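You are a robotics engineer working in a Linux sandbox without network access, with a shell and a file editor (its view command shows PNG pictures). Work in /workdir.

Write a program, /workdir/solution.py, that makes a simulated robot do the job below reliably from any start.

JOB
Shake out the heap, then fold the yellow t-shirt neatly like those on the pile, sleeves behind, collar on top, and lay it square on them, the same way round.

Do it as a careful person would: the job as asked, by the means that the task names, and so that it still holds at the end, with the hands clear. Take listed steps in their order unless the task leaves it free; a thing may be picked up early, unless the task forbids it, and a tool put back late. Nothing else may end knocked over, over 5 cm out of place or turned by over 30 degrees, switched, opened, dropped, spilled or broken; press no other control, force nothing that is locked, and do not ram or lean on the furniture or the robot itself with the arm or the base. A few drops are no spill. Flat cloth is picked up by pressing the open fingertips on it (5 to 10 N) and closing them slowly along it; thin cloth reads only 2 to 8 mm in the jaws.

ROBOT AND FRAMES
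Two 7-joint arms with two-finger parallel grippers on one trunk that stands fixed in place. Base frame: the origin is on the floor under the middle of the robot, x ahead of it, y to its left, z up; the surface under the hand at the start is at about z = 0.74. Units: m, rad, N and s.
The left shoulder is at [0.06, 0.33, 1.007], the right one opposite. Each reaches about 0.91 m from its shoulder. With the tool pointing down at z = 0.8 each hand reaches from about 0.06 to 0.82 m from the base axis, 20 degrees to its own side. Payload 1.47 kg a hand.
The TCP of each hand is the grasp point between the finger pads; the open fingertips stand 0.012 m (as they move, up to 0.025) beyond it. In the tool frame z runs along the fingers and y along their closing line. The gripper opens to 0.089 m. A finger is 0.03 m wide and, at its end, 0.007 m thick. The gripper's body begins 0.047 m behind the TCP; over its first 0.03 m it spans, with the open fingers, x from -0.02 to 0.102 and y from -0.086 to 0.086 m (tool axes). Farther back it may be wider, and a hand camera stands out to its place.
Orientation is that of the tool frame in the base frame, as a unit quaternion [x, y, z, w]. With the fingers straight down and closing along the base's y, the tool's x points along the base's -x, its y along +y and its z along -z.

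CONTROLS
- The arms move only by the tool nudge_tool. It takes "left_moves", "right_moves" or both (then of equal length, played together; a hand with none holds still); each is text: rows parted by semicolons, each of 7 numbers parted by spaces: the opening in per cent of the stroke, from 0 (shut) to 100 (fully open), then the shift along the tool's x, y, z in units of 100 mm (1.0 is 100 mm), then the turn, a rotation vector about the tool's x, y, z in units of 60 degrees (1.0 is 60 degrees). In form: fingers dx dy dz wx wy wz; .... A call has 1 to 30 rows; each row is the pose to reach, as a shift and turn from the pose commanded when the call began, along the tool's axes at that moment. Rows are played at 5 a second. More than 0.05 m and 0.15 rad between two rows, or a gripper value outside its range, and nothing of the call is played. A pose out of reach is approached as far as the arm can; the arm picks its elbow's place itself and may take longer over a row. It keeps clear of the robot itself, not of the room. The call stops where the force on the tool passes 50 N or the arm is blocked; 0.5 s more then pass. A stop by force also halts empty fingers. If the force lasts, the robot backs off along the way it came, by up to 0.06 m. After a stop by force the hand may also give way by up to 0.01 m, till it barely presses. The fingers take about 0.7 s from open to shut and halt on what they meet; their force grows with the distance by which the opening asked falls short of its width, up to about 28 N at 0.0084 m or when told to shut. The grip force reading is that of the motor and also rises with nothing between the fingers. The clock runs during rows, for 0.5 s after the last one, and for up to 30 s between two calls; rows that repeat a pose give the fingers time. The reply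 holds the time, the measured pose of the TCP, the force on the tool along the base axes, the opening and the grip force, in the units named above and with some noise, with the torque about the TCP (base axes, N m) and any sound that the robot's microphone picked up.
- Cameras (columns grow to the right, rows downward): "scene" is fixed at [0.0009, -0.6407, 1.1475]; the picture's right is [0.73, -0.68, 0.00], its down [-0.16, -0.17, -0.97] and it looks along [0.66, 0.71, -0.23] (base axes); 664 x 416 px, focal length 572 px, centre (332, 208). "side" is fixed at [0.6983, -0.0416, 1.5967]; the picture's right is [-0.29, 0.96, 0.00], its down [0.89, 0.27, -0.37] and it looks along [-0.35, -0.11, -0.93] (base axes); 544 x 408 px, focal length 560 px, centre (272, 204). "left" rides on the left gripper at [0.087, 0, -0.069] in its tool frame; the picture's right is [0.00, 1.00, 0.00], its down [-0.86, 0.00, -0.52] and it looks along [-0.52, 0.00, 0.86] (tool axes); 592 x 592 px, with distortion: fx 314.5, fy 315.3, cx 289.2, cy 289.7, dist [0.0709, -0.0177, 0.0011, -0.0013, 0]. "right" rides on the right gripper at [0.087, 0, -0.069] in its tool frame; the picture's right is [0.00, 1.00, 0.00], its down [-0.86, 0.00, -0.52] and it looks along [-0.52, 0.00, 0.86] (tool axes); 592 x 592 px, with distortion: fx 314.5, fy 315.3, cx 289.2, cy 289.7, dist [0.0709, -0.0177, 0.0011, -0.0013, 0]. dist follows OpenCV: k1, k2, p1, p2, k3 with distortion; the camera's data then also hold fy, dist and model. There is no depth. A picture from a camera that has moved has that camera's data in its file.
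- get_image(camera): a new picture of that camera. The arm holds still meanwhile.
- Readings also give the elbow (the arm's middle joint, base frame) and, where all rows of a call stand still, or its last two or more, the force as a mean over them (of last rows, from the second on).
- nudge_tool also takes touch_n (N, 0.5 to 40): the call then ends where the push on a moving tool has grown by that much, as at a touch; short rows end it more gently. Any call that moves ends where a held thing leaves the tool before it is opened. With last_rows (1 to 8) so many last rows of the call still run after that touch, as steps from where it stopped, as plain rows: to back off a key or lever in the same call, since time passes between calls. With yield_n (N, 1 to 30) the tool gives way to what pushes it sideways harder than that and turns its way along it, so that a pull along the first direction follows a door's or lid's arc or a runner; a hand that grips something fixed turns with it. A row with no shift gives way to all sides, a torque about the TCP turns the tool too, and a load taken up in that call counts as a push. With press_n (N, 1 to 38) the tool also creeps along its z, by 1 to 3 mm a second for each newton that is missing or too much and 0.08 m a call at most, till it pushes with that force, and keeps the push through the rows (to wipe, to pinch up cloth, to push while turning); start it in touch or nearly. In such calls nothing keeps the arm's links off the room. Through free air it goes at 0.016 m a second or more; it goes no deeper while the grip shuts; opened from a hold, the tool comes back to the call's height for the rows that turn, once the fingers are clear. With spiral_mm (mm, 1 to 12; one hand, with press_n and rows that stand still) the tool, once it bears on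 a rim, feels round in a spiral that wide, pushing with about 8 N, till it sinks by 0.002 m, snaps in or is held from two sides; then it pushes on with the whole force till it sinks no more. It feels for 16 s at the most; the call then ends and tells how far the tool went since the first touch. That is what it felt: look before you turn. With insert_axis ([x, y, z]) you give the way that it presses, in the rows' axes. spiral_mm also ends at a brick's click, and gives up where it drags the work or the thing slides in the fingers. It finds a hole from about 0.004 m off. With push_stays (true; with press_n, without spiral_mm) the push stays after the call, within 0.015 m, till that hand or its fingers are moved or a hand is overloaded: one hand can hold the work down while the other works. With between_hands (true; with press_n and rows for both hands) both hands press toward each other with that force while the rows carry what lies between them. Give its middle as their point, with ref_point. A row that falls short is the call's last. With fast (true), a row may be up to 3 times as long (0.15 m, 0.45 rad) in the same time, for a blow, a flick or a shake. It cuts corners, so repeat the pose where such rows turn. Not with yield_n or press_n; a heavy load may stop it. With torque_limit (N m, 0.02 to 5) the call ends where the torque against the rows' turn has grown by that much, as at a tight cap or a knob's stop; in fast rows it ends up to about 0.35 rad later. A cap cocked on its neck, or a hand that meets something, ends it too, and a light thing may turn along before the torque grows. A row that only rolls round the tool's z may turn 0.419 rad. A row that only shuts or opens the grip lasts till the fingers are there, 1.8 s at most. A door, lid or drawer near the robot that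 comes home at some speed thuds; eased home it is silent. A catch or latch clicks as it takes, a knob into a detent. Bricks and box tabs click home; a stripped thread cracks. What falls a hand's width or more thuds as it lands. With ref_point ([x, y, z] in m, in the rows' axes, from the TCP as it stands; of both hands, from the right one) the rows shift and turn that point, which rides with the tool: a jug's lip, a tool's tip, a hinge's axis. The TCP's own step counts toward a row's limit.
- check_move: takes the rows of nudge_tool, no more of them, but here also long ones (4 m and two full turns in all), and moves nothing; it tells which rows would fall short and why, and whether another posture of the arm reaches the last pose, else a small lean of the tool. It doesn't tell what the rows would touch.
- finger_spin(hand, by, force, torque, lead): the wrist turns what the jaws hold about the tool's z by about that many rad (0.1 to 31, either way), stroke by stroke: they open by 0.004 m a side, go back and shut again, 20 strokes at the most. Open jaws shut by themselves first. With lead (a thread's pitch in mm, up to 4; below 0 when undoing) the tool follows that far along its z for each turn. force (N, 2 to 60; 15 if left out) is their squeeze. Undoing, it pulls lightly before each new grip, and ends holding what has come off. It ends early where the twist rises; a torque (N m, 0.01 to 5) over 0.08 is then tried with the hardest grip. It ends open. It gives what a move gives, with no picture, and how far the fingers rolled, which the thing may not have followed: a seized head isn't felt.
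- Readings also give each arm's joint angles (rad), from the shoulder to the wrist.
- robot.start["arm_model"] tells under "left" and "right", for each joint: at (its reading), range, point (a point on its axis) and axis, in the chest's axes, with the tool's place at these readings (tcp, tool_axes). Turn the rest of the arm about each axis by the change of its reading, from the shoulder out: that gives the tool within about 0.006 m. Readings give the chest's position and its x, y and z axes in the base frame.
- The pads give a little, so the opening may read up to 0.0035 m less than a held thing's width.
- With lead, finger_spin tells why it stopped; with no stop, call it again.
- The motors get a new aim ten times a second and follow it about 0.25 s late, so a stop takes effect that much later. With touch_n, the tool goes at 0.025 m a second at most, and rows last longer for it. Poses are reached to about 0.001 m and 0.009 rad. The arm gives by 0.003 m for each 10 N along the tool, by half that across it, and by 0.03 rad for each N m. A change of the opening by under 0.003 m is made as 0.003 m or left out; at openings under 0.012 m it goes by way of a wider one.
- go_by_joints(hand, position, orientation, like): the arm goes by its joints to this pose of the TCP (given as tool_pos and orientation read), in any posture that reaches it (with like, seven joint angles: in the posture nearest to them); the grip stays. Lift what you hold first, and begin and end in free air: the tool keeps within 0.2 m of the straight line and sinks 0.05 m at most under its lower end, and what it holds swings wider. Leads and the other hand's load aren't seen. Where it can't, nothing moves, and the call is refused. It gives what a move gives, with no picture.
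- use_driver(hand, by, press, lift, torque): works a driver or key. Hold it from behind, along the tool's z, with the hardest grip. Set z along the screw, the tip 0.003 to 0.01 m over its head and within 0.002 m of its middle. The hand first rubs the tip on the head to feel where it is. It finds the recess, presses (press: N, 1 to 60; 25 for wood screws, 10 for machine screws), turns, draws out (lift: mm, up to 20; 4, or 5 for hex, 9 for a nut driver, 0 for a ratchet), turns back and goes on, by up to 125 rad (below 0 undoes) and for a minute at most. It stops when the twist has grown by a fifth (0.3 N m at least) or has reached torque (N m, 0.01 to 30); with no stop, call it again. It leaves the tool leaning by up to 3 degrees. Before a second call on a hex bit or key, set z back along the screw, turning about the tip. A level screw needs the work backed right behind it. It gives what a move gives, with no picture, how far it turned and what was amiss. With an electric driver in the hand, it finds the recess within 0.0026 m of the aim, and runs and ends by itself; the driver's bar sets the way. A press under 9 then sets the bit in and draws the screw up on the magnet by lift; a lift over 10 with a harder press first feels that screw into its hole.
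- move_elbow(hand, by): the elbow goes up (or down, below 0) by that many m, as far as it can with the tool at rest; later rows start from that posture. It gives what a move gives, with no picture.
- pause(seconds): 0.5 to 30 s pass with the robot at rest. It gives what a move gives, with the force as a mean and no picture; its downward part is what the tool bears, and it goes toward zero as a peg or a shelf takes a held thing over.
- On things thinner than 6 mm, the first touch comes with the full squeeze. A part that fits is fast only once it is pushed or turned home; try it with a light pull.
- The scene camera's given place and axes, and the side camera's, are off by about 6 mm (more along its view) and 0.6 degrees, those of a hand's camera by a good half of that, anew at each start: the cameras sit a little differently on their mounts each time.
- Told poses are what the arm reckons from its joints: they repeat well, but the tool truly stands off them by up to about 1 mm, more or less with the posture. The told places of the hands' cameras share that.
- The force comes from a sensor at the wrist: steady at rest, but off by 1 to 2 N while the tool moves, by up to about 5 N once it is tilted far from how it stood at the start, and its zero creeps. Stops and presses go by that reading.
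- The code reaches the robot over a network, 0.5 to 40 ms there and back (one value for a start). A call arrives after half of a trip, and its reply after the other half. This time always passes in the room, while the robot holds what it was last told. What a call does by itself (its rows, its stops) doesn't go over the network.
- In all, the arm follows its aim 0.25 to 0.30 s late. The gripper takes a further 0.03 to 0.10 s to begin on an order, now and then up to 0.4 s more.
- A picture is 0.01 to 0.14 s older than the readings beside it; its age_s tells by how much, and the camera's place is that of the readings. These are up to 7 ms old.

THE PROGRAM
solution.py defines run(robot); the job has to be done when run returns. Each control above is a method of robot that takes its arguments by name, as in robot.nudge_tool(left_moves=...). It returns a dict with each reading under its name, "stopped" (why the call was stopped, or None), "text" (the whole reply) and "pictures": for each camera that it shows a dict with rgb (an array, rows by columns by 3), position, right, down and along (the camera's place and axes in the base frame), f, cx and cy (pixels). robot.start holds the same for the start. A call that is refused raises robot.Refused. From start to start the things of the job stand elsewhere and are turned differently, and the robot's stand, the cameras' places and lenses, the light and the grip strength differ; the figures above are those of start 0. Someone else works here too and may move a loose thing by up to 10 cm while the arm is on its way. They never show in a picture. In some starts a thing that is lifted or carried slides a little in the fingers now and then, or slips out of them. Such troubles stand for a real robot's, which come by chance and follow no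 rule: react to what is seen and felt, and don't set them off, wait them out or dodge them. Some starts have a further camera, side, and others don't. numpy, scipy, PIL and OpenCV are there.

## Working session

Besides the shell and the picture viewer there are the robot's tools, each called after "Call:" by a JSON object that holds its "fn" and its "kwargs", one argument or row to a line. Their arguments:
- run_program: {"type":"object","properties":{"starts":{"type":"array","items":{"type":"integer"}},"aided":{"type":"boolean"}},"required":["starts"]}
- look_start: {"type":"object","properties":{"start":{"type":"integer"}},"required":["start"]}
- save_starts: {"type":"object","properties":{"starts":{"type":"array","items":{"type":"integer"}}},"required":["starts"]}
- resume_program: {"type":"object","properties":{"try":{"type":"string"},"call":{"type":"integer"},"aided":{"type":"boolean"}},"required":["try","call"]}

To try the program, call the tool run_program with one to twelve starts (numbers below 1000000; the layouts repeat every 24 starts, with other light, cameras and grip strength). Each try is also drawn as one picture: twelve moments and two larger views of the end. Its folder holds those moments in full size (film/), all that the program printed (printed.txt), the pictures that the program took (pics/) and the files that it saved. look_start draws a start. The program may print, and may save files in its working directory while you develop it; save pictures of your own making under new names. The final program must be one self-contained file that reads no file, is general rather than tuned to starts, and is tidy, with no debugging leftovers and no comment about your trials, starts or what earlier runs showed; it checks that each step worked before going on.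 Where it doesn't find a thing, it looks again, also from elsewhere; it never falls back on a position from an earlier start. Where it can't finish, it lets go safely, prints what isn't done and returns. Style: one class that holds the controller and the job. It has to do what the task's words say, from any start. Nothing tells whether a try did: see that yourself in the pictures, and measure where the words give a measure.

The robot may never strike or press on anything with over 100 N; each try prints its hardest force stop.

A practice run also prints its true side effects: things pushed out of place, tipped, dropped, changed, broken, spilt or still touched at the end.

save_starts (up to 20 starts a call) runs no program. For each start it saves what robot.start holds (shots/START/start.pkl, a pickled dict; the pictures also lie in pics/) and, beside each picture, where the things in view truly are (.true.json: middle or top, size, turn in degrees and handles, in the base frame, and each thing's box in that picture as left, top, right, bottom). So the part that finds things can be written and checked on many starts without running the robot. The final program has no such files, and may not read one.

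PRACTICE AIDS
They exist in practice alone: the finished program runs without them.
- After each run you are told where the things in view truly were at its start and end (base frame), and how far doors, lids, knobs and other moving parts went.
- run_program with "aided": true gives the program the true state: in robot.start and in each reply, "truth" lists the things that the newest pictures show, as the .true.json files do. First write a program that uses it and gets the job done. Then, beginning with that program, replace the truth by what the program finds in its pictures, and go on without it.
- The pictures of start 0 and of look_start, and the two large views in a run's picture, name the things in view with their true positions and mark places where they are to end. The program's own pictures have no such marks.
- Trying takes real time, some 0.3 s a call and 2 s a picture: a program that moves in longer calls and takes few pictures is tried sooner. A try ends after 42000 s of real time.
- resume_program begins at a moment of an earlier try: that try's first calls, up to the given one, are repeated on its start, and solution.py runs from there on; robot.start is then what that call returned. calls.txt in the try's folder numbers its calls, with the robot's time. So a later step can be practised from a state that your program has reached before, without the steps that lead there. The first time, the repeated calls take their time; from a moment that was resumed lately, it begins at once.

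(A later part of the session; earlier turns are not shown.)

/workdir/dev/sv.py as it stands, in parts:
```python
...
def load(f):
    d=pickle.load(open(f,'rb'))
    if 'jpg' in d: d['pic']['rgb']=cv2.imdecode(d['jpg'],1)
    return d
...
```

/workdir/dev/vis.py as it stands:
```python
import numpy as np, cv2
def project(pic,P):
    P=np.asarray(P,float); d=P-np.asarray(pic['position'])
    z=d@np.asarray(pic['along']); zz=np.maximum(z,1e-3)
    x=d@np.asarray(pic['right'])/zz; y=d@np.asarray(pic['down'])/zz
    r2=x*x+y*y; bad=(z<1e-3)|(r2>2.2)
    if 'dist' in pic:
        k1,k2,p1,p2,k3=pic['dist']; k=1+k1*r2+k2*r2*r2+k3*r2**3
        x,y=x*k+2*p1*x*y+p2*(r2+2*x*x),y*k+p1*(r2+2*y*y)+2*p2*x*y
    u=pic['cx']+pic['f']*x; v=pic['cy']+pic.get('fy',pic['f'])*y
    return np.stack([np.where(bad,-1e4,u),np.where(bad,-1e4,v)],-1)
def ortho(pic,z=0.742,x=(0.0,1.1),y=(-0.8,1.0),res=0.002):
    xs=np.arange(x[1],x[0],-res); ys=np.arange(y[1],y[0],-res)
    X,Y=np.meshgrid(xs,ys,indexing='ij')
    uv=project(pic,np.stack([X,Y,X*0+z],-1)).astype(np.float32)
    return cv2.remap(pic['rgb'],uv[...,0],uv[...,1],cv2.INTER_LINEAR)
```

```bash
cd /workdir; cat > dev/hang.py <<'E'
import sys,glob,pickle,cv2,numpy as np
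run=sys.argv[1]; starts=sys.argv[2:]
rows=[]
for n in starts:
    fs=sorted(glob.glob(f'/workdir/runs/{run}_start{n}/shot*scene*.pkl'))[-3:]
    ims=[]
    for f in fs:
        q=pickle.load(open(f,'rb')); im=cv2.imdecode(q['jpg'],1)[...,::-1]; p=q['pic']
        c=(np.array(q['state']['left_tool_pos'])+q['state']['right_tool_pos'])/2
        if not ims:
            c[2]=0.9; r=c-p['position']; d=r@p['along']; u=p['cx']+p['f']*(r@p['right'])/d; v=p['cy']+p['f']*(r@p['down'])/d; w=p['f']*0.24/d
        M=np.array([[165/w,0,165-165/w*(u+0.2*w)],[0,165/w,140-165/w*v]])
        o=cv2.warpAffine(np.ascontiguousarray(im),M,(330,280),flags=cv2.INTER_CUBIC)
        cv2.putText(o,n+' '+q['tag'],(3,14),0,0.5,(0,0,255),1); ims.append(o)
    while len(ims)<3: ims.append(np.zeros((280,330,3),np.uint8))
    rows.append(np.hstack(ims))
cv2.imwrite('/workdir/v/m.png',np.vstack(rows))
E
python3 dev/hang.py 013 2 3 4 5 10 12 14; for n in 2 3 4 5 10 12 14; do echo == $n; awk '/pic right pile/{f=1} f' runs/013_start$n/log.txt | grep -v print | cut -c1-230 | sed 's/q([^)]*)//g' | tail -14 | head -11; done
```

```text
== 2
[105 200.5|2703]   . nudge 4 {'press_n': 7} L[0.453 0.402 0.773] F[-0.3, 0.7, 2.9] g0.0517/0  R[0.390 0.278 0.771] F[0.1, -0.5, 3.1] g0.0524/1 
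[106 201.9|2727]   . nudge 4 {'press_n': 7} L[0.454 0.402 0.771] F[-0.1, 0.1, 5.2] g0.0520/1  R[0.390 0.279 0.770] F[-0.3, -1.9, 5.8] g0.0524/1 
[107 204.8|2771]   . nudge 11 {'press_n': 7} L[0.474 0.393 0.772] F[-2.6, 1.5, 9.4] g0.0020/28  R[0.408 0.272 0.772] F[-1.5, 1.2, 6.1] g0.0065/11 
[108 207.5|2818]   . nudge 10  L[0.573 0.345 1.021] F[0.0, -0.2, -0.5] g0.0015/28  R[0.512 0.214 1.018] F[0.6, 0.4, -0.2] g0.0060/11 
[109 210.1|2850]   . nudge 10  L[0.597 0.115 1.012] F[-0.1, 0.1, -0.5] g0.0015/28  R[0.541 -0.018 1.009] F[0.2, 0.6, -0.3] g0.0060/11 
[110 210.1|2851]   pic scene hang [0.529 -0.021 0.954 0.538 0.010 0.782 0.563 0.208 0.758 0.572 0.109 0.799] [0.558 0.266 0.753] 0.18 1.007 [0.504 -0.015 0.565 -0.021 0.587 0.277 0.557 0.289]
[111 213.7|2902]   . nudge 13  L[0.743 0.049 0.824] F[-0.4, 0.1, -0.3] g0.0015/28  R[0.690 -0.085 0.821] F[-0.1, 0.4, 0.4] g0.0060/10 
[112 213.7|2903]   pic scene hang [0.659 -0.082 0.794 0.526 -0.007 0.773 0.583 0.215 0.762 0.591 0.107 0.798] [0.586 0.271 0.761] 0.38 0.819 [0.504 -0.023 0.684 -0.097 0.649 0.234 0.579 0.293]
[113 215.7|2923]   . nudge 4  L[0.759 0.042 0.873] F[-0.5, -0.1, -0.2] g0.0355/0  R[0.709 -0.093 0.870] F[0.2, 0.0, 0.1] g0.0352/0 
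[114 218.8|2927]   . nudge 11 {'fast': True} L[0.359 0.850 1.103] F[-0.1, 0.2, 0.2] g0.0887/0  R[0.588 0.010 1.106] F[0.0, 0.2, 0.0] g0.0887/0 
[115 218.8|2927]   pic right end [0.655 -0.087 0.793 0.527 -0.007 0.772 0.582 0.216 0.761 0.589 0.108 0.797] [0.586 0.272 0.759] 0.4 0.819 [0.500 -0.019 0.725 -0.104 0.648 0.235 0.579 0.294]
== 3
[103 193.3|2594]   . nudge 4 {'press_n': 7} L[0.561 0.256 0.768] F[-0.1, 1.3, 3.8] g0.0616/0  R[0.573 0.113 0.771] F[0.1, -1.1, 3.9] g0.0619/0 
[104 194.7|2621]   . nudge 4 {'press_n': 7} L[0.561 0.256 0.767] F[1.0, 1.4, 5.9] g0.0619/2  R[0.574 0.113 0.769] F[0.4, -1.3, 5.4] g0.0623/1 
[105 198.4|2688]   . nudge 13 {'press_n': 7} L[0.589 0.257 0.772] F[-2.4, -0.5, 8.4] g0.0065/15  R[0.600 0.116 0.773] F[-2.7, -1.1, 7.5] g0.0036/5 
[106 201.2|2727]   . nudge 10  L[0.700 0.264 1.008] F[0.2, 0.3, -0.3] g0.0061/14  R[0.705 0.116 1.003] F[-0.1, -0.8, 0.7] g0.0029/3 
[107 204.6|2777]   . nudge 14  L[0.567 -0.079 0.996] F[0.2, 0.0, -0.1] g0.0061/14  R[0.560 -0.221 0.998] F[0.3, -0.1, -0.5] g0.0029/3 
[108 204.6|2778]   pic scene hang [0.534 -0.042 0.784 0.565 -0.074 0.945 0.567 -0.142 0.826 0.615 -0.022 0.741] [0.550 -0.050 0.909] 0.2 1.003 [0.508 -0.212 0.625 -0.197 0.665 -0.056 0.535 -0.020]
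[109 207.5|2830]   . nudge 11  L[0.697 -0.084 0.856] F[0.4, 0.4, -0.1] g0.0061/14  R[0.691 -0.230 0.857] F[-0.1, -0.4, 0.2] g0.0029/3 
[110 207.5|2831]   pic scene hang [0.536 -0.050 0.764 0.689 -0.082 0.814 0.571 -0.141 0.802 0.615 -0.022 0.741] [0.646 -0.058 0.791] 0.22 0.868 [0.521 -0.036 0.608 -0.231 0.690 -0.250 0.632 -0.019]
[111 210.0|2854]   . nudge 4  L[0.696 -0.084 0.905] F[0.4, 0.1, 0.1] g0.0359/0  R[0.692 -0.230 0.907] F[0.1, -0.2, -0.4] g0.0355/0 
[112 212.9|2858]   . nudge 11 {'fast': True} L[0.361 0.776 1.101] F[0.4, 0.1, 0.1] g0.0887/0  R[0.590 -0.156 1.107] F[-0.5, -0.4, 0.3] g0.0883/0 
[113 212.9|2859]   pic right end [0.535 -0.049 0.764 0.692 -0.079 0.793 0.571 -0.141 0.802 0.615 -0.022 0.741] [0.642 -0.053 0.786] 0.26 0.855 [0.519 -0.048 0.686 -0.253 0.755 -0.091 0.566 -0.020]
== 4
[97 173.0|2299]   . nudge 4 {'press_n': 7} L[0.530 0.267 0.770] F[0.3, 0.2, 5.0] g0.0525/1  R[0.525 0.129 0.768] F[-0.4, -1.6, 4.5] g0.0516/1 
[98 174.4|2340]   . nudge 4 {'press_n': 7} L[0.531 0.267 0.769] F[0.7, 0.5, 6.0] g0.0528/2  R[0.526 0.129 0.767] F[0.1, -1.5, 5.6] g0.0519/2 
[99 177.3|2418]   . nudge 11 {'press_n': 7} L[0.552 0.266 0.772] F[-2.3, 0.2, 7.7] g0.0035/7  R[0.546 0.130 0.771] F[-2.7, 0.0, 8.2] g0.0064/12 
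[100 179.9|2475]   . nudge 10  L[0.660 0.264 1.039] F[0.3, -0.7, -0.7] g0.0035/7  R[0.650 0.117 1.037] F[-0.3, 0.2, -1.0] g0.0049/27 
[101 183.7|2532]   . nudge 16  L[0.399 -0.116 1.030] F[0.3, -0.6, -0.4] g0.0035/7  R[0.399 -0.259 1.033] F[-0.1, 0.2, -0.2] g0.0049/28 
[102 183.7|2533]   pic scene hang [0.371 -0.145 1.012 0.393 -0.229 1.022 0.357 -0.177 0.861 0.381 -0.195 0.857] [0.386 -0.273 0.952] 0.13 1.025 [0.332 -0.182 0.366 -0.298 0.466 -0.282 0.400 -0.096]
[103 186.1|2575]   . nudge 8  L[0.512 -0.116 0.922] F[-0.1, -0.7, -0.1] g0.0035/7  R[0.512 -0.260 0.927] F[-0.3, 0.0, 0.0] g0.0049/28 
[104 186.1|2576]   pic scene hang [0.493 -0.145 0.907 0.506 -0.231 0.915 0.400 -0.159 0.816 0.399 -0.192 0.812] [0.478 -0.269 0.853] 0.21 0.919 [0.365 -0.140 0.411 -0.289 0.531 -0.271 0.512 -0.096]
[105 187.9|2602]   . nudge 4  L[0.512 -0.116 0.972] F[0.0, -0.7, -0.3] g0.0357/0  R[0.511 -0.260 0.977] F[-0.4, 0.1, 0.1] g0.0360/0 
[106 190.8|2608]   . nudge 11 {'fast': True} L[0.361 0.742 1.100] F[0.2, -0.5, -0.2] g0.0884/0  R[0.435 -0.190 1.112] F[-0.2, -0.1, 0.2] g0.0887/0 
[107 190.8|2609]   pic right end [0.564 -0.146 0.798 0.567 -0.194 0.796 0.389 -0.157 0.809 0.367 -0.200 0.783] [0.432 -0.262 0.815] 0.29 0.844 [0.385 -0.121 0.350 -0.290 0.590 -0.254 0.561 -0.090]
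== 5
[106 194.1|2665]   . nudge 10  L[0.683 0.237 1.038] F[-0.1, -0.1, 0.0] g0.0040/28  R[0.654 0.093 1.036] F[0.2, -0.4, -0.2] g0.0050/28 
[107 196.4|2692]   . nudge 13  L[0.641 -0.011 1.029] F[-0.8, -2.3, 0.1] g0.0040/28  R[0.595 -0.180 1.030] F[0.5, 1.7, -0.4] g0.0050/28 
[107 196.4|2692]   >> left hand out of reach, approached as far as the arm can: row 8 (row 8: joint 1 at its end (1 is at the shoulder); short by 0.034 m and 0.017 rad)
[108 196.4|2692]   pic scene hang [0.607 -0.040 1.003 0.587 -0.141 1.002 0.634 -0.130 0.898 0.557 -0.078 0.744] [0.568 -0.154 0.963] 0.14 1.035 [0.544 -0.065 0.554 -0.181 0.655 -0.216 0.648 -0.005]
[109 197.1|2702]   . nudge 13  L[0.641 -0.013 1.027] F[-1.0, -3.6, 0.2] g0.0040/28  R[0.594 -0.188 1.020] F[1.0, 3.1, -0.1] g0.0050/28 
[109 197.1|2702]   >> left hand out of reach, approached as far as the arm can: row 1 (row 1: joint 1 at its end (1 is at the shoulder); short by 0.017 m and 0.017 rad)
[110 197.1|2703]   pic scene hang [0.606 -0.042 1.003 0.587 -0.149 0.992 0.631 -0.134 0.889 0.557 -0.080 0.744] [0.567 -0.159 0.954] 0.15 1.025 [0.533 -0.068 0.550 -0.183 0.661 -0.215 0.645 -0.006]
[111 198.5|2719]   . nudge 4  L[0.641 -0.011 1.030] F[0.0, 0.1, -0.2] g0.0360/0  R[0.594 -0.190 1.046] F[0.0, 0.0, 0.3] g0.0353/0 
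[111 198.5|2719]   >> left hand out of reach, approached as far as the arm can: row 3 (row 3: joint 1 at its end (1 is at the shoulder); short by 0.023 m and 0.017 rad)
[112 201.3|2726]   . nudge 11 {'fast': True} L[0.359 0.788 1.105] F[0.1, -0.4, 0.0] g0.0889/0  R[0.646 -0.180 1.112] F[-0.1, -0.2, 0.3] g0.0889/0 
[113 201.3|2727]   pic right end [0.521 -0.073 0.759 0.521 -0.141 0.757 0.589 -0.148 0.791 0.553 -0.077 0.743] [0.486 -0.190 0.749] 0.22 0.814 [0.474 -0.235 0.639 -0.240 0.643 -0.053 0.475 -0.078]
== 10
[95 168.9|2401]   . nudge 4 {'press_n': 7} L[0.425 0.398 0.770] F[0.6, 0.1, 5.7] g0.0528/2  R[0.399 0.260 0.769] F[0.2, -2.4, 6.4] g0.0528/1 
[96 171.7|2470]   . nudge 11 {'press_n': 7} L[0.446 0.394 0.772] F[-2.9, 0.7, 9.3] g0.0032/6  R[0.420 0.257 0.772] F[-1.8, 0.0, 6.9] g0.0043/24 
[97 174.2|2519]   . nudge 10  L[0.556 0.373 1.034] F[0.3, 0.1, -0.2] g0.0032/4  R[0.526 0.231 1.031] F[0.2, 0.0, -0.7] g0.0043/28 
[98 177.2|2562]   . nudge 12  L[0.517 0.090 1.025] F[0.0, 0.1, -0.7] g0.0032/4  R[0.491 -0.051 1.024] F[0.1, 0.2, -0.2] g0.0043/28 
[99 177.2|2563]   pic scene hang [0.514 0.095 0.992 0.479 -0.023 0.996 0.469 0.119 0.774 0.513 0.147 0.756] [0.442 0.214 0.744] 0.27 1.016 [0.379 0.184 0.490 -0.067 0.593 0.091 0.504 0.246]
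[100 180.6|2618]   . nudge 14  L[0.692 0.059 0.826] F[0.4, -0.6, 0.5] g0.0032/4  R[0.665 -0.084 0.826] F[-0.1, 0.1, 0.4] g0.0043/27 
[101 180.6|2620]   pic scene hang [0.684 0.062 0.797 0.652 -0.057 0.802 0.470 0.111 0.773 0.513 0.145 0.757] [0.433 0.199 0.742] 0.39 0.833 [0.374 0.151 0.664 -0.100 0.694 0.069 0.468 0.243]
[102 182.4|2645]   . nudge 4  L[0.711 0.056 0.875] F[-0.1, -1.1, -0.6] g0.0351/0  R[0.686 -0.087 0.876] F[0.4, 0.5, 0.0] g0.0357/0 
[103 185.3|2652]   . nudge 11 {'fast': True} L[0.406 0.750 1.075] F[0.3, -0.2, -0.2] g0.0887/0  R[0.535 0.003 1.107] F[0.7, -0.3, -0.5] g0.0887/0 
[103 185.3|2652]   >> left hand out of reach, approached as far as the arm can: row 8 (row 8: joint 1 at its end (1 is at the shoulder); short by 0.113 m and 0.122 rad)
[104 185.3|2653]   pic right end [0.686 0.064 0.791 0.688 -0.061 0.811 0.470 0.111 0.773 0.513 0.145 0.757] [0.433 0.200 0.742] 0.41 0.833 [0.374 0.151 0.674 -0.102 0.710 0.066 0.468 0.243]
== 12
[96 180.3|2534]   >> left hand out of reach, approached as far as the arm can: row 10 (row 10: joint 1 at its end (1 is at the shoulder); short by 0.005 m and 0.0 rad)
[97 181.9|2565]   . nudge 16  L[0.628 -0.118 1.022] F[0.1, -5.1, -1.1] g0.0044/28  R[0.636 -0.288 1.025] F[-0.4, 4.3, -0.8] g0.0064/7 
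[97 181.9|2565]   >> left hand out of reach, approached as far as the arm can: row 5 (row 5: joint 1 at its end (1 is at the shoulder); short by 0.032 m and 0.035 rad)
[98 181.9|2565]   pic scene hang [0.619 -0.154 1.009 0.613 -0.255 1.007 0.571 -0.217 0.859 0.617 -0.240 0.887] [0.618 -0.305 0.953] 0.15 1.025 [0.552 -0.213 0.602 -0.333 0.711 -0.278 0.629 -0.101]
[99 182.7|2579]   . nudge 22  L[0.626 -0.123 1.022] F[-0.2, -7.5, -1.3] g0.0044/28  R[0.630 -0.304 1.022] F[-0.2, 7.8, -0.2] g0.0060/6 
[99 182.7|2579]   >> left hand out of reach, approached as far as the arm can: row 1 (row 1: joint 1 at its end (1 is at the shoulder); short by 0.019 m and 0.017 rad)
[100 182.7|2580]   pic scene hang [0.616 -0.159 1.009 0.602 -0.276 0.997 0.566 -0.240 0.853 0.613 -0.256 0.883] [0.616 -0.322 0.948] 0.15 1.024 [0.549 -0.230 0.602 -0.350 0.711 -0.284 0.626 -0.106]
[101 186.4|2635]   . nudge 4  L[0.630 -0.116 1.025] F[-0.1, -0.3, -0.1] g0.0356/0  R[0.631 -0.310 1.049] F[0.1, -0.3, -0.2] g0.0360/0 
[101 186.4|2635]   >> left hand out of reach, approached as far as the arm can: row 3 (row 3: joint 1 at its end (1 is at the shoulder); short by 0.023 m and 0.0 rad)
[102 189.5|2645]   . nudge 9 {'fast': True} L[0.359 0.510 1.103] F[-0.2, -0.1, -0.2] g0.0888/0  R[0.572 -0.442 1.113] F[0.1, 0.0, -0.4] g0.0888/0 
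[103 189.5|2646]   pic right end [0.532 -0.181 0.747 0.591 -0.302 0.819 0.593 -0.217 0.756 0.606 -0.268 0.767] [0.629 -0.354 0.778] 0.22 0.832 [0.532 -0.181 0.596 -0.397 0.728 -0.314 0.637 -0.142]
== 14
[97 172.9|2297]   . nudge 4 {'press_n': 7} L[0.578 0.273 0.766] F[0.5, 1.2, 2.1] g0.0615/1  R[0.544 0.135 0.768] F[-0.3, -0.8, 3.2] g0.0619/0 
[98 174.3|2328]   . nudge 4 {'press_n': 7} L[0.579 0.273 0.765] F[1.3, 1.8, 5.5] g0.0619/2  R[0.546 0.135 0.766] F[-0.2, -1.5, 5.3] g0.0628/2 
[99 177.6|2423]   . nudge 13 {'press_n': 7} L[0.605 0.266 0.769] F[-2.0, 1.6, 7.4] g0.0044/27  R[0.570 0.131 0.772] F[-3.0, 0.1, 8.9] g0.0071/12 
[100 180.2|2495]   . nudge 9  L[0.714 0.236 1.003] F[-0.1, 0.7, -0.3] g0.0044/28  R[0.674 0.095 1.001] F[0.0, -0.1, 0.0] g0.0048/28 
[101 183.7|2573]   . nudge 14  L[0.646 -0.141 0.990] F[0.2, 1.0, -0.8] g0.0040/28  R[0.719 -0.268 0.994] F[-0.1, 0.2, 0.0] g0.0044/28 
[102 183.7|2574]   pic scene hang [0.647 -0.187 0.980 0.699 -0.249 0.985 0.699 -0.218 0.885 0.681 -0.220 0.863] [0.662 -0.210 0.969] 0.08 0.999 [0.642 -0.132 0.729 -0.289 0.758 -0.262 0.692 -0.114]
[103 186.7|2644]   . nudge 10  L[0.756 -0.076 0.853] F[0.4, 0.2, 0.1] g0.0040/28  R[0.823 -0.207 0.854] F[-0.5, 0.0, 0.1] g0.0044/28 
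[104 186.7|2645]   pic scene hang [0.759 -0.124 0.846 0.806 -0.187 0.842 0.757 -0.183 0.798 0.734 -0.189 0.817] [0.777 -0.146 0.833] 0.17 0.862 [0.663 -0.122 0.737 -0.279 0.847 -0.222 0.772 -0.068]
[105 188.5|2670]   . nudge 4  L[0.755 -0.075 0.901] F[0.7, 0.7, -1.5] g0.0353/0  R[0.823 -0.207 0.904] F[0.3, 0.2, -0.3] g0.0357/0 
[106 191.5|2674]   . nudge 11 {'fast': True} L[0.359 0.730 1.104] F[0.2, 0.8, -0.1] g0.0888/0  R[0.697 -0.162 1.106] F[-0.2, 0.2, 0.0] g0.0884/0 
[107 191.5|2675]   pic right end [0.839 -0.103 0.792 0.869 -0.152 0.795 0.758 -0.183 0.798 0.735 -0.189 0.818] [0.820 -0.138 0.804] 0.24 0.839 [0.663 -0.122 0.737 -0.279 0.898 -0.189 0.821 -0.038]
```

View /workdir/v/m.png

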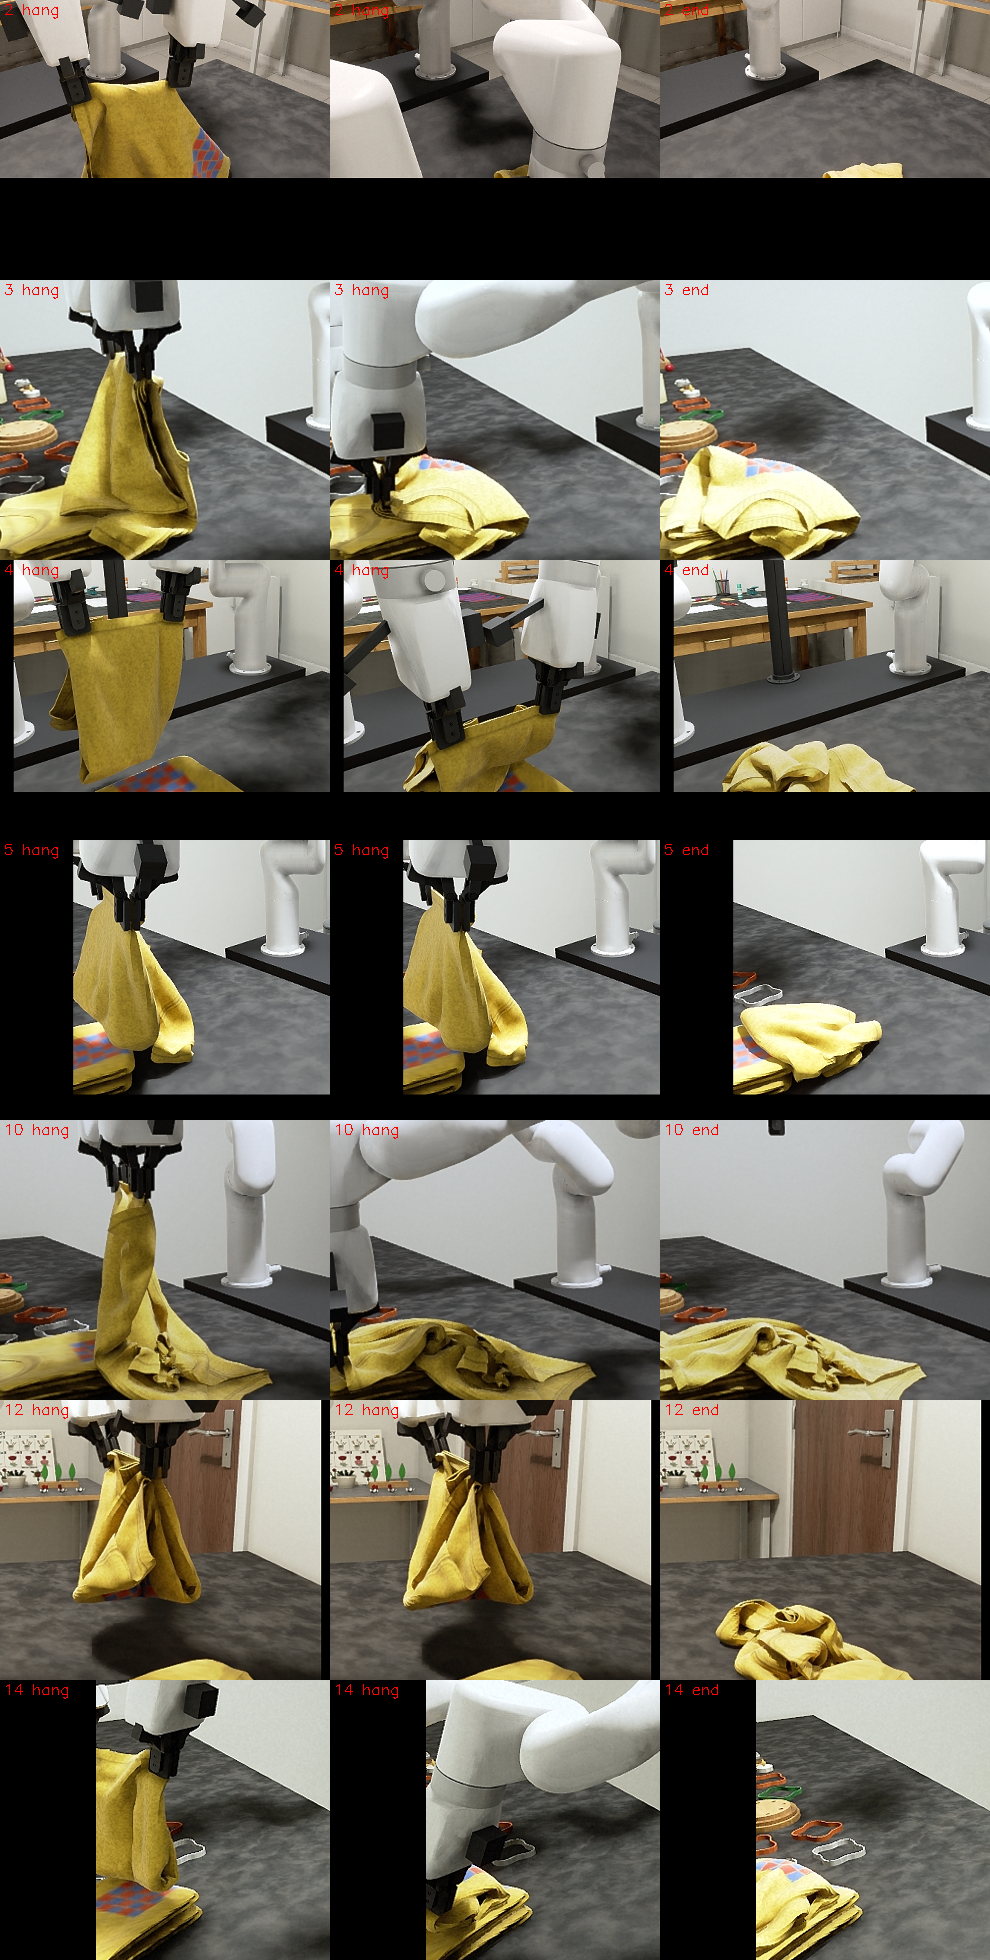

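```bash
cd /workdir; cat dev/lay.py dev/sv.py dev/pt.py | head -120; for n in 0 9 13 1 8; do echo == $n; grep -v "^  File\|^    " runs/013_start$n/log.txt | tail -12 | cut -c1-260; done
```

```text
import json,glob,pickle,numpy as np
L={}
for n in range(24):
    th={}
    for f in sorted(glob.glob(f'/workdir/shots/{n}/pics/*.true.json')):
        for t in json.load(open(f))['things']: th[(t['name'],tuple(t['centre']))]=t
    st=pickle.load(open(f'/workdir/shots/{n}/start.pkl','rb'))
    T=list(th.values())
    p=sorted([t for t in T if 'folded' in t['name']],key=lambda t:-t['centre'][2]); h=[t for t in T if 'painting' in t['name']]
    L[n]=dict(pile=p,heap=h,key=st['left_tool_pos'],other=[t for t in T if 'shirt' not in t['name']])
if __name__=='__main__':
    for n,d in L.items():
        p=d['pile'][0]; h=d['heap'][0]; c=np.array(p['centre'][:2]); a=np.radians(p['yaw']+90); u=np.array([np.cos(a),np.sin(a)])
        far=c+u*0.115; near=c-u*0.115; v=np.array([-u[1],u[0]])
        print(n,'pile',p['centre'][:2],round(p['yaw']+90),'heap',h['centre'][:2],'Rfar %.2f Rnear %.2f | Lfar %.2f Lnear %.2f'%(np.linalg.norm(far-[0.06,-0.33]),np.linalg.norm(near-[0.06,-0.33]),np.linalg.norm(far+v*0.08-[0.06,0.33]),np.linalg.norm(near+v*0.08-[0.06,0.33])),d['key'])
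import sys,glob,pickle; sys.path.insert(0,'/workdir/dev')
from vis import *; from mont import mont
def load(f):
    d=pickle.load(open(f,'rb'))
    if 'jpg' in d: d['pic']['rgb']=cv2.imdecode(d['jpg'],1)
    return d
def view(f,half=0.33,res=0.0011,z=0.745,c=None):
    d=load(f); t=[t for t in d.get('truth') or [] if 'painting' in t['name']]
    if c is None:
        if t: c=t[0]['centre']
        else:
            p=d['pic']; a=np.array(p['along'])-0.28*np.array(p['down']); c=np.array(p['position'])+a*(z-p['position'][2])/a[2]
    o=ortho(d['pic'],z,(c[0]-half,c[0]+half),(c[1]-half,c[1]+half),res)[:,:,::-1].copy()
    if t:
        for i,p in enumerate(t[0]['own_corners']+[t[0]['neck']]):
            cv2.circle(o,(int((c[1]+half-p[1])/res),int((c[0]+half-p[0])/res)),2,(255,0,0),-1)
    cv2.putText(o,f.split('/')[-2].replace('start','')+' '+f.split('/')[-1][5:-4],(5,14),0,0.45,(0,0,255),1)
    return o
if __name__=='__main__':
    mont([view(f,float(sys.argv[3]),float(sys.argv[3])*2/int(sys.argv[2])) for f in sys.argv[4:]],'/workdir/v/m.png',int(sys.argv[1]),int(sys.argv[2]))
import sys,glob,os,time; sys.path.insert(0,'/workdir/dev')
from sv import *
src=''.join(open('/workdir/src/%s.py'%p).read() for p in ('head','motion','see','job') if os.path.exists('/workdir/src/%s.py'%p))
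G={}; exec(compile(src,'all','exec'),G); SF=G['ShirtFolder']; CELL=G['CELL']; ORIGIN=G['ORIGIN']
def blank():
    s=SF.__new__(SF); s.near_edge,s.left_edge=0.0,1.0; s.pile=None; s.pile_top=0.782; return s
def draw(v,box=(0.15,1.0,-0.8,0.8),pts=(),polys=(),label='',scale=1):
    im=np.uint8(v.raw)[:,:,::-1].copy(); im[~v.seen]//=4
    im=cv2.resize(im,None,fx=scale,fy=scale,interpolation=cv2.INTER_LINEAR)
    for m,c in((v.cloth,(255,0,0)),(v.printed,(0,160,0))):
        m=cv2.resize(np.uint8(m),None,fx=scale,fy=scale,interpolation=cv2.INTER_NEAREST)
        cv2.drawContours(im,cv2.findContours(m,cv2.RETR_LIST,cv2.CHAIN_APPROX_NONE)[0],-1,c,1)
    px=lambda p:np.int32(np.rint(((np.asarray(p)[...,:2]-ORIGIN)/CELL+0.5)*scale-0.5))[...,::-1]
    for p in pts: cv2.circle(im,tuple(map(int,px(p))),3,(0,0,255),-1)
    for p in polys: cv2.polylines(im,[px(np.array(p)).copy()],True,(0,0,255),1)
    a,b=px([box[0],box[2]]),px([box[1],box[3]]); im=im[max(a[1],0):b[1],max(a[0],0):b[0]][::-1,::-1].copy()
    cv2.putText(im,label,(5,16),0,0.5,(0,0,255),1); return im
def rect(p): 
    n=SF.across(p.up); return [p.centre+a*p.up*p.length/2+b*n*p.width/2 for a,b in((1,1),(1,-1),(-1,-1),(-1,1))]
== 0
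[62 110.0|1561]   . nudge 4  R[0.637 0.018 0.807] F[0.1, 0.0, 0.2] g0.0285/0 q(3.1 -1.5 -1.6 1.1 -1.5 1.6 1.0)
[62 110.0|1561]   >> right hand out of reach, approached as far as the arm can: row 2 (row 2: joint 1 at its end (1 is at the shoulder); short by 0.008 m and 0.0 rad)
[63 110.7|1562]   . nudge 10 {'fast': True} L[0.358 0.608 1.104] F[0.1, 0.1, 0.1] g0.0888/0 q(0.3 -0.4 -0.8 1.9 -0.3 1.5 -0.1) R[0.638 0.017 0.824] F[0.1, 0.0, 1.1] g0.0285/0 q(3.1 -1.4 -1.6 1.1 -1.5 1.6 1.0)
[63 110.7|1562]   >> right hand out of reach, approached as far as the arm can: row 1 (row 1: joint 1 at its end (1 is at the shoulder); short by 0.071 m and 0.0 rad)
[64 110.7|1564]   pic left side-1 [0.341 0.036 0.757 0.340 0.099 0.754 0.631 0.193 0.746 0.615 0.022 0.758] [0.755 0.064 0.742] 0.62 0.775 [0.331 0.147 0.333 -0.025 0.733 -0.029 0.706 0.206]
[65 112.1|1566]   . nudge 8 {'fast': True} L[0.358 0.608 1.104] F[-0.1, 0.0, 0.1] g0.0888/0 q(0.3 -0.4 -0.8 1.9 -0.3 1.5 -0.1) R[0.638 0.015 0.837] F[0.1, -0.6, 0.7] g0.0888/0 q(3.1 -1.4 -1.6 1.1 -1.5 1.6 1.0)
[65 112.1|1566]   >> right hand out of reach, approached as far as the arm can: row 1 (row 1: joint 1 at its end (1 is at the shoulder); short by 0.057 m and 0.0 rad)
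[66 112.1|1567]   pic left side-1 [0.341 0.036 0.757 0.340 0.099 0.754 0.631 0.193 0.746 0.615 0.022 0.758] [0.755 0.064 0.742] 0.62 0.775 [0.331 0.147 0.333 -0.025 0.733 -0.029 0.706 0.206]
[67 112.1|1568]   pic right side-1 [0.341 0.036 0.757 0.340 0.099 0.754 0.631 0.193 0.746 0.615 0.022 0.758] [0.755 0.064 0.742] 0.62 0.775 [0.331 0.147 0.333 -0.025 0.733 -0.029 0.706 0.206]
Traceback (most recent call last):
TypeError: 'NoneType' object is not subscriptable
[67 112.1|1568] end
== 9
[60 106.2|1566]   . nudge 4  R[0.642 0.011 0.823] F[-0.2, -0.1, 0.0] g0.0284/0 q(3.1 -1.4 -1.6 1.1 -1.5 1.6 1.0)
[60 106.2|1566]   >> right hand out of reach, approached as far as the arm can: row 2 (row 2: joint 1 at its end (1 is at the shoulder); short by 0.008 m and 0.0 rad)
[61 107.0|1572]   . nudge 9 {'fast': True} L[0.360 0.655 1.103] F[-0.3, -0.5, 0.1] g0.0889/0 q(0.7 -0.5 -1.2 1.8 -0.5 1.6 -0.0) R[0.643 0.009 0.836] F[0.0, -0.2, 0.4] g0.0284/0 q(3.1 -1.4 -1.6 1.1 -1.4 1.6 1.0)
[61 107.0|1572]   >> right hand out of reach, approached as far as the arm can: row 1 (row 1: joint 1 at its end (1 is at the shoulder); short by 0.058 m and 0.0 rad)
[62 107.0|1573]   pic left side-1 [0.330 0.073 0.753 0.328 0.148 0.758 0.608 0.290 0.749 0.609 -0.011 0.763] [0.747 0.100 0.742] 0.68 0.784 [0.321 0.194 0.324 0.016 0.757 0.044 0.602 0.304]
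[63 108.4|1575]   . nudge 8 {'fast': True} L[0.360 0.655 1.103] F[-0.1, -0.5, 0.2] g0.0889/0 q(0.7 -0.5 -1.2 1.8 -0.5 1.6 -0.0) R[0.643 0.008 0.848] F[0.0, 0.3, -0.2] g0.0889/0 q(3.1 -1.4 -1.6 1.1 -1.4 1.6 1.0)
[63 108.4|1575]   >> right hand out of reach, approached as far as the arm can: row 1 (row 1: joint 1 at its end (1 is at the shoulder); short by 0.047 m and 0.0 rad)
[64 108.4|1576]   pic left side-1 [0.330 0.073 0.753 0.328 0.148 0.758 0.608 0.290 0.749 0.609 -0.011 0.763] [0.747 0.100 0.742] 0.68 0.784 [0.321 0.194 0.324 0.016 0.757 0.044 0.602 0.304]
[65 108.4|1577]   pic right side-1 [0.330 0.073 0.753 0.328 0.148 0.758 0.608 0.290 0.749 0.609 -0.011 0.763] [0.747 0.100 0.742] 0.68 0.784 [0.321 0.194 0.324 0.016 0.757 0.044 0.602 0.304]
Traceback (most recent call last):
TypeError: 'NoneType' object is not subscriptable
[65 108.4|1577] end
== 13
[61 112.3|1606]   . nudge 4  R[0.665 -0.011 0.805] F[0.2, -0.2, 0.1] g0.0288/0 q(3.1 -1.5 -1.6 1.0 -1.5 1.6 0.9)
[61 112.3|1606]   >> right hand out of reach, approached as far as the arm can: row 2 (row 2: joint 1 at its end (1 is at the shoulder); short by 0.008 m and 0.0 rad)
[62 113.1|1618]   . nudge 10 {'fast': True} L[0.359 0.571 1.104] F[-0.1, 0.0, 0.2] g0.0887/0 q(0.6 -0.6 -0.9 1.9 -0.5 1.6 0.2) R[0.666 -0.012 0.823] F[-0.1, 0.2, -0.2] g0.0288/0 q(3.1 -1.5 -1.6 1.0 -1.5 1.6 1.0)
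[62 113.1|1618]   >> right hand out of reach, approached as far as the arm can: row 1 (row 1: joint 1 at its end (1 is at the shoulder); short by 0.071 m and 0.0 rad)
[63 113.1|1619]   pic left side-1 [0.370 -0.007 0.758 0.368 0.059 0.759 0.661 0.169 0.748 0.646 -0.009 0.757] [0.781 0.015 0.742] 0.61 0.781 [0.362 0.108 0.356 -0.055 0.790 -0.039 0.704 0.196]
[64 114.5|1628]   . nudge 8 {'fast': True} L[0.359 0.571 1.104] F[-0.2, 0.1, 0.1] g0.0887/0 q(0.6 -0.6 -0.9 1.9 -0.5 1.6 0.2) R[0.666 -0.013 0.837] F[0.1, 0.1, -0.1] g0.0883/0 q(3.1 -1.4 -1.6 1.0 -1.5 1.6 1.0)
[64 114.5|1628]   >> right hand out of reach, approached as far as the arm can: row 1 (row 1: joint 1 at its end (1 is at the shoulder); short by 0.058 m and 0.0 rad)
[65 114.5|1629]   pic left side-1 [0.370 -0.007 0.758 0.368 0.059 0.759 0.661 0.169 0.748 0.646 -0.009 0.757] [0.781 0.015 0.742] 0.61 0.781 [0.362 0.108 0.356 -0.055 0.790 -0.039 0.704 0.196]
[66 114.5|1630]   pic right side-1 [0.370 -0.007 0.758 0.368 0.059 0.759 0.661 0.169 0.748 0.646 -0.009 0.757] [0.781 0.015 0.742] 0.61 0.781 [0.362 0.108 0.356 -0.055 0.790 -0.039 0.704 0.196]
Traceback (most recent call last):
TypeError: 'NoneType' object is not subscriptable
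[66 114.5|1630] end
== 1
[20 38.7|830]   . nudge 16  L[0.645 0.451 0.790] F[-0.1, -1.7, 0.1] g0.0057/5 q(-0.1 0.6 -0.1 1.7 0.1 0.8 -1.8) R[0.644 0.041 0.790] F[0.0, 1.2, -0.3] g0.0048/8 q(0.7 1.0 -0.2 1.0 0.2 1.1 -0.3)
[21 40.5|864]   . nudge 4  L[0.645 0.452 0.841] F[0.2, 0.2, 0.0] g0.0283/0 q(-0.1 0.6 -0.1 1.7 0.1 0.9 -1.8) R[0.644 0.041 0.840] F[0.1, -0.2, 0.1] g0.0288/0 q(0.7 1.0 -0.2 1.0 0.2 1.2 -0.3)
[22 43.0|869]   . nudge 9 {'fast': True} L[0.492 0.313 1.212] F[0.6, -0.7, 0.0] g0.0888/0 q(-0.1 -0.1 -0.0 1.5 0.3 1.7 -1.4) R[0.360 -0.360 1.103] F[0.1, -0.2, -0.1] g0.0888/0 q(0.5 -0.7 -0.4 2.2 -0.2 1.6 0.6)
[23 43.0|870]   pic left cal [0.396 0.066 0.752 0.403 0.377 0.744 0.666 0.443 0.749 0.585 0.000 0.741] [0.525 0.245 0.746] 0.63 0.77 [0.396 0.066 0.654 0.029 0.676 0.451 0.403 0.377]
[24 45.7|875]   . nudge 10 {'fast': True} L[0.467 0.189 1.212] F[0.5, 0.5, 0.1] g0.0888/0 q(0.0 -0.1 0.4 1.5 -0.2 1.7 1.4) R[0.360 -0.360 1.105] F[0.3, -0.1, -0.1] g0.0888/0 q(0.5 -0.6 -0.4 2.2 -0.2 1.6 0.6)
[25 45.7|876]   pic left cal [0.396 0.066 0.752 0.403 0.377 0.744 0.666 0.443 0.749 0.585 0.000 0.741] [0.525 0.245 0.746] 0.63 0.77 [0.396 0.066 0.654 0.029 0.676 0.451 0.403 0.377]
  print: {'left': np.complex128(-0.004280172545526781-0.006274618954684969j), 'right': np.complex128(-0.0010101644352631487+0.0003616704147272632j)}
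[26 47.8|881]   . nudge 6 {'fast': True} L[0.363 0.246 1.197] F[0.6, 0.5, -0.3] g0.0888/0 q(0.3 -0.9 0.1 2.3 -0.1 1.3 0.3) R[0.360 -0.360 1.104] F[0.1, -0.2, 0.0] g0.0888/0 q(0.5 -0.7 -0.4 2.2 -0.2 1.6 0.6)
[27 47.8|882]   pic left lay1 [0.396 0.066 0.752 0.403 0.377 0.744 0.666 0.443 0.749 0.585 0.000 0.741] [0.525 0.245 0.746] 0.63 0.77 [0.396 0.066 0.654 0.029 0.676 0.451 0.403 0.377]
Traceback (most recent call last):
AttributeError: 'NoneType' object has no attribute 'up'
[27 47.8|882] end
== 8
[75 140.5|1768]   pic left side1 [0.370 0.522 0.758 0.397 0.566 0.757 0.638 0.431 0.767 0.635 0.454 0.755] [0.766 0.396 0.742] 0.51 0.774 [0.346 0.470 0.758 0.341 0.793 0.462 0.406 0.631]
  print: namespace(origin=array([0.36991701, 0.55553972]), up=array([ 0.93320974, -0.35933212]), half=np.float64(0.0935), length=np.float64(0.43800000000000006))
[76 142.7|1772]   . nudge 8 {'fast': True} L[0.400 0.595 0.960] F[0.8, 0.8, 0.8] g0.0541/0 q(-1.2 -0.1 0.4 2.2 0.2 1.1 0.1) R[0.366 0.267 0.942] F[-0.1, 0.0, 0.4] g0.0535/0 q(3.1 -1.3 -1.6 1.7 -0.9 0.7 -0.6)
[76 142.7|1772]   >> right hand out of reach, approached as far as the arm can: row 7 (row 7: joint 1 at its end (1 is at the shoulder); short by 0.011 m and 0.052 rad)
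[77 145.2|1777]   . nudge 10 {'fast': True} L[0.417 0.516 1.197] F[0.3, 0.1, 0.2] g0.0888/0 q(-0.9 -0.6 0.2 2.0 0.5 1.3 -0.8) R[0.357 -0.360 1.102] F[0.0, 0.2, 0.2] g0.0888/0 q(1.2 -1.0 -0.7 2.1 -0.6 1.8 1.0)
[78 145.2|1777]   pic left side1 [0.370 0.522 0.758 0.397 0.566 0.757 0.638 0.431 0.767 0.635 0.454 0.755] [0.766 0.396 0.742] 0.51 0.774 [0.346 0.470 0.758 0.341 0.793 0.462 0.406 0.631]
  print: namespace(origin=array([0.37090712, 0.55532579]), up=array([ 0.93301751, -0.35983096]), half=np.float64(0.0935), length=np.float64(0.43900000000000006))
[79 147.6|1781]   . nudge 8 {'fast': True} L[0.401 0.595 0.960] F[0.3, 0.2, 0.2] g0.0545/0 q(-1.2 -0.1 0.4 2.2 0.2 1.1 0.1) R[0.366 0.267 0.942] F[-0.2, 0.5, 0.1] g0.0545/0 q(3.1 -1.3 -1.6 1.7 -0.9 0.7 -0.6)
[79 147.6|1781]   >> right hand out of reach, approached as far as the arm can: row 7 (row 7: joint 1 at its end (1 is at the shoulder); short by 0.01 m and 0.035 rad)
[80 150.2|1785]   . nudge 10 {'fast': True} L[0.417 0.518 1.197] F[0.3, 0.2, 0.0] g0.0888/0 q(-0.9 -0.6 0.2 2.0 0.5 1.3 -0.8) R[0.361 -0.361 1.102] F[0.2, 0.2, 0.3] g0.0888/0 q(1.2 -1.0 -0.7 2.1 -0.6 1.8 1.0)
[81 150.2|1786]   pic left side1 [0.370 0.522 0.758 0.397 0.566 0.757 0.638 0.431 0.767 0.635 0.454 0.755] [0.766 0.396 0.742] 0.51 0.774 [0.346 0.470 0.758 0.341 0.793 0.462 0.406 0.631]
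[81 150.2|1786] end
```

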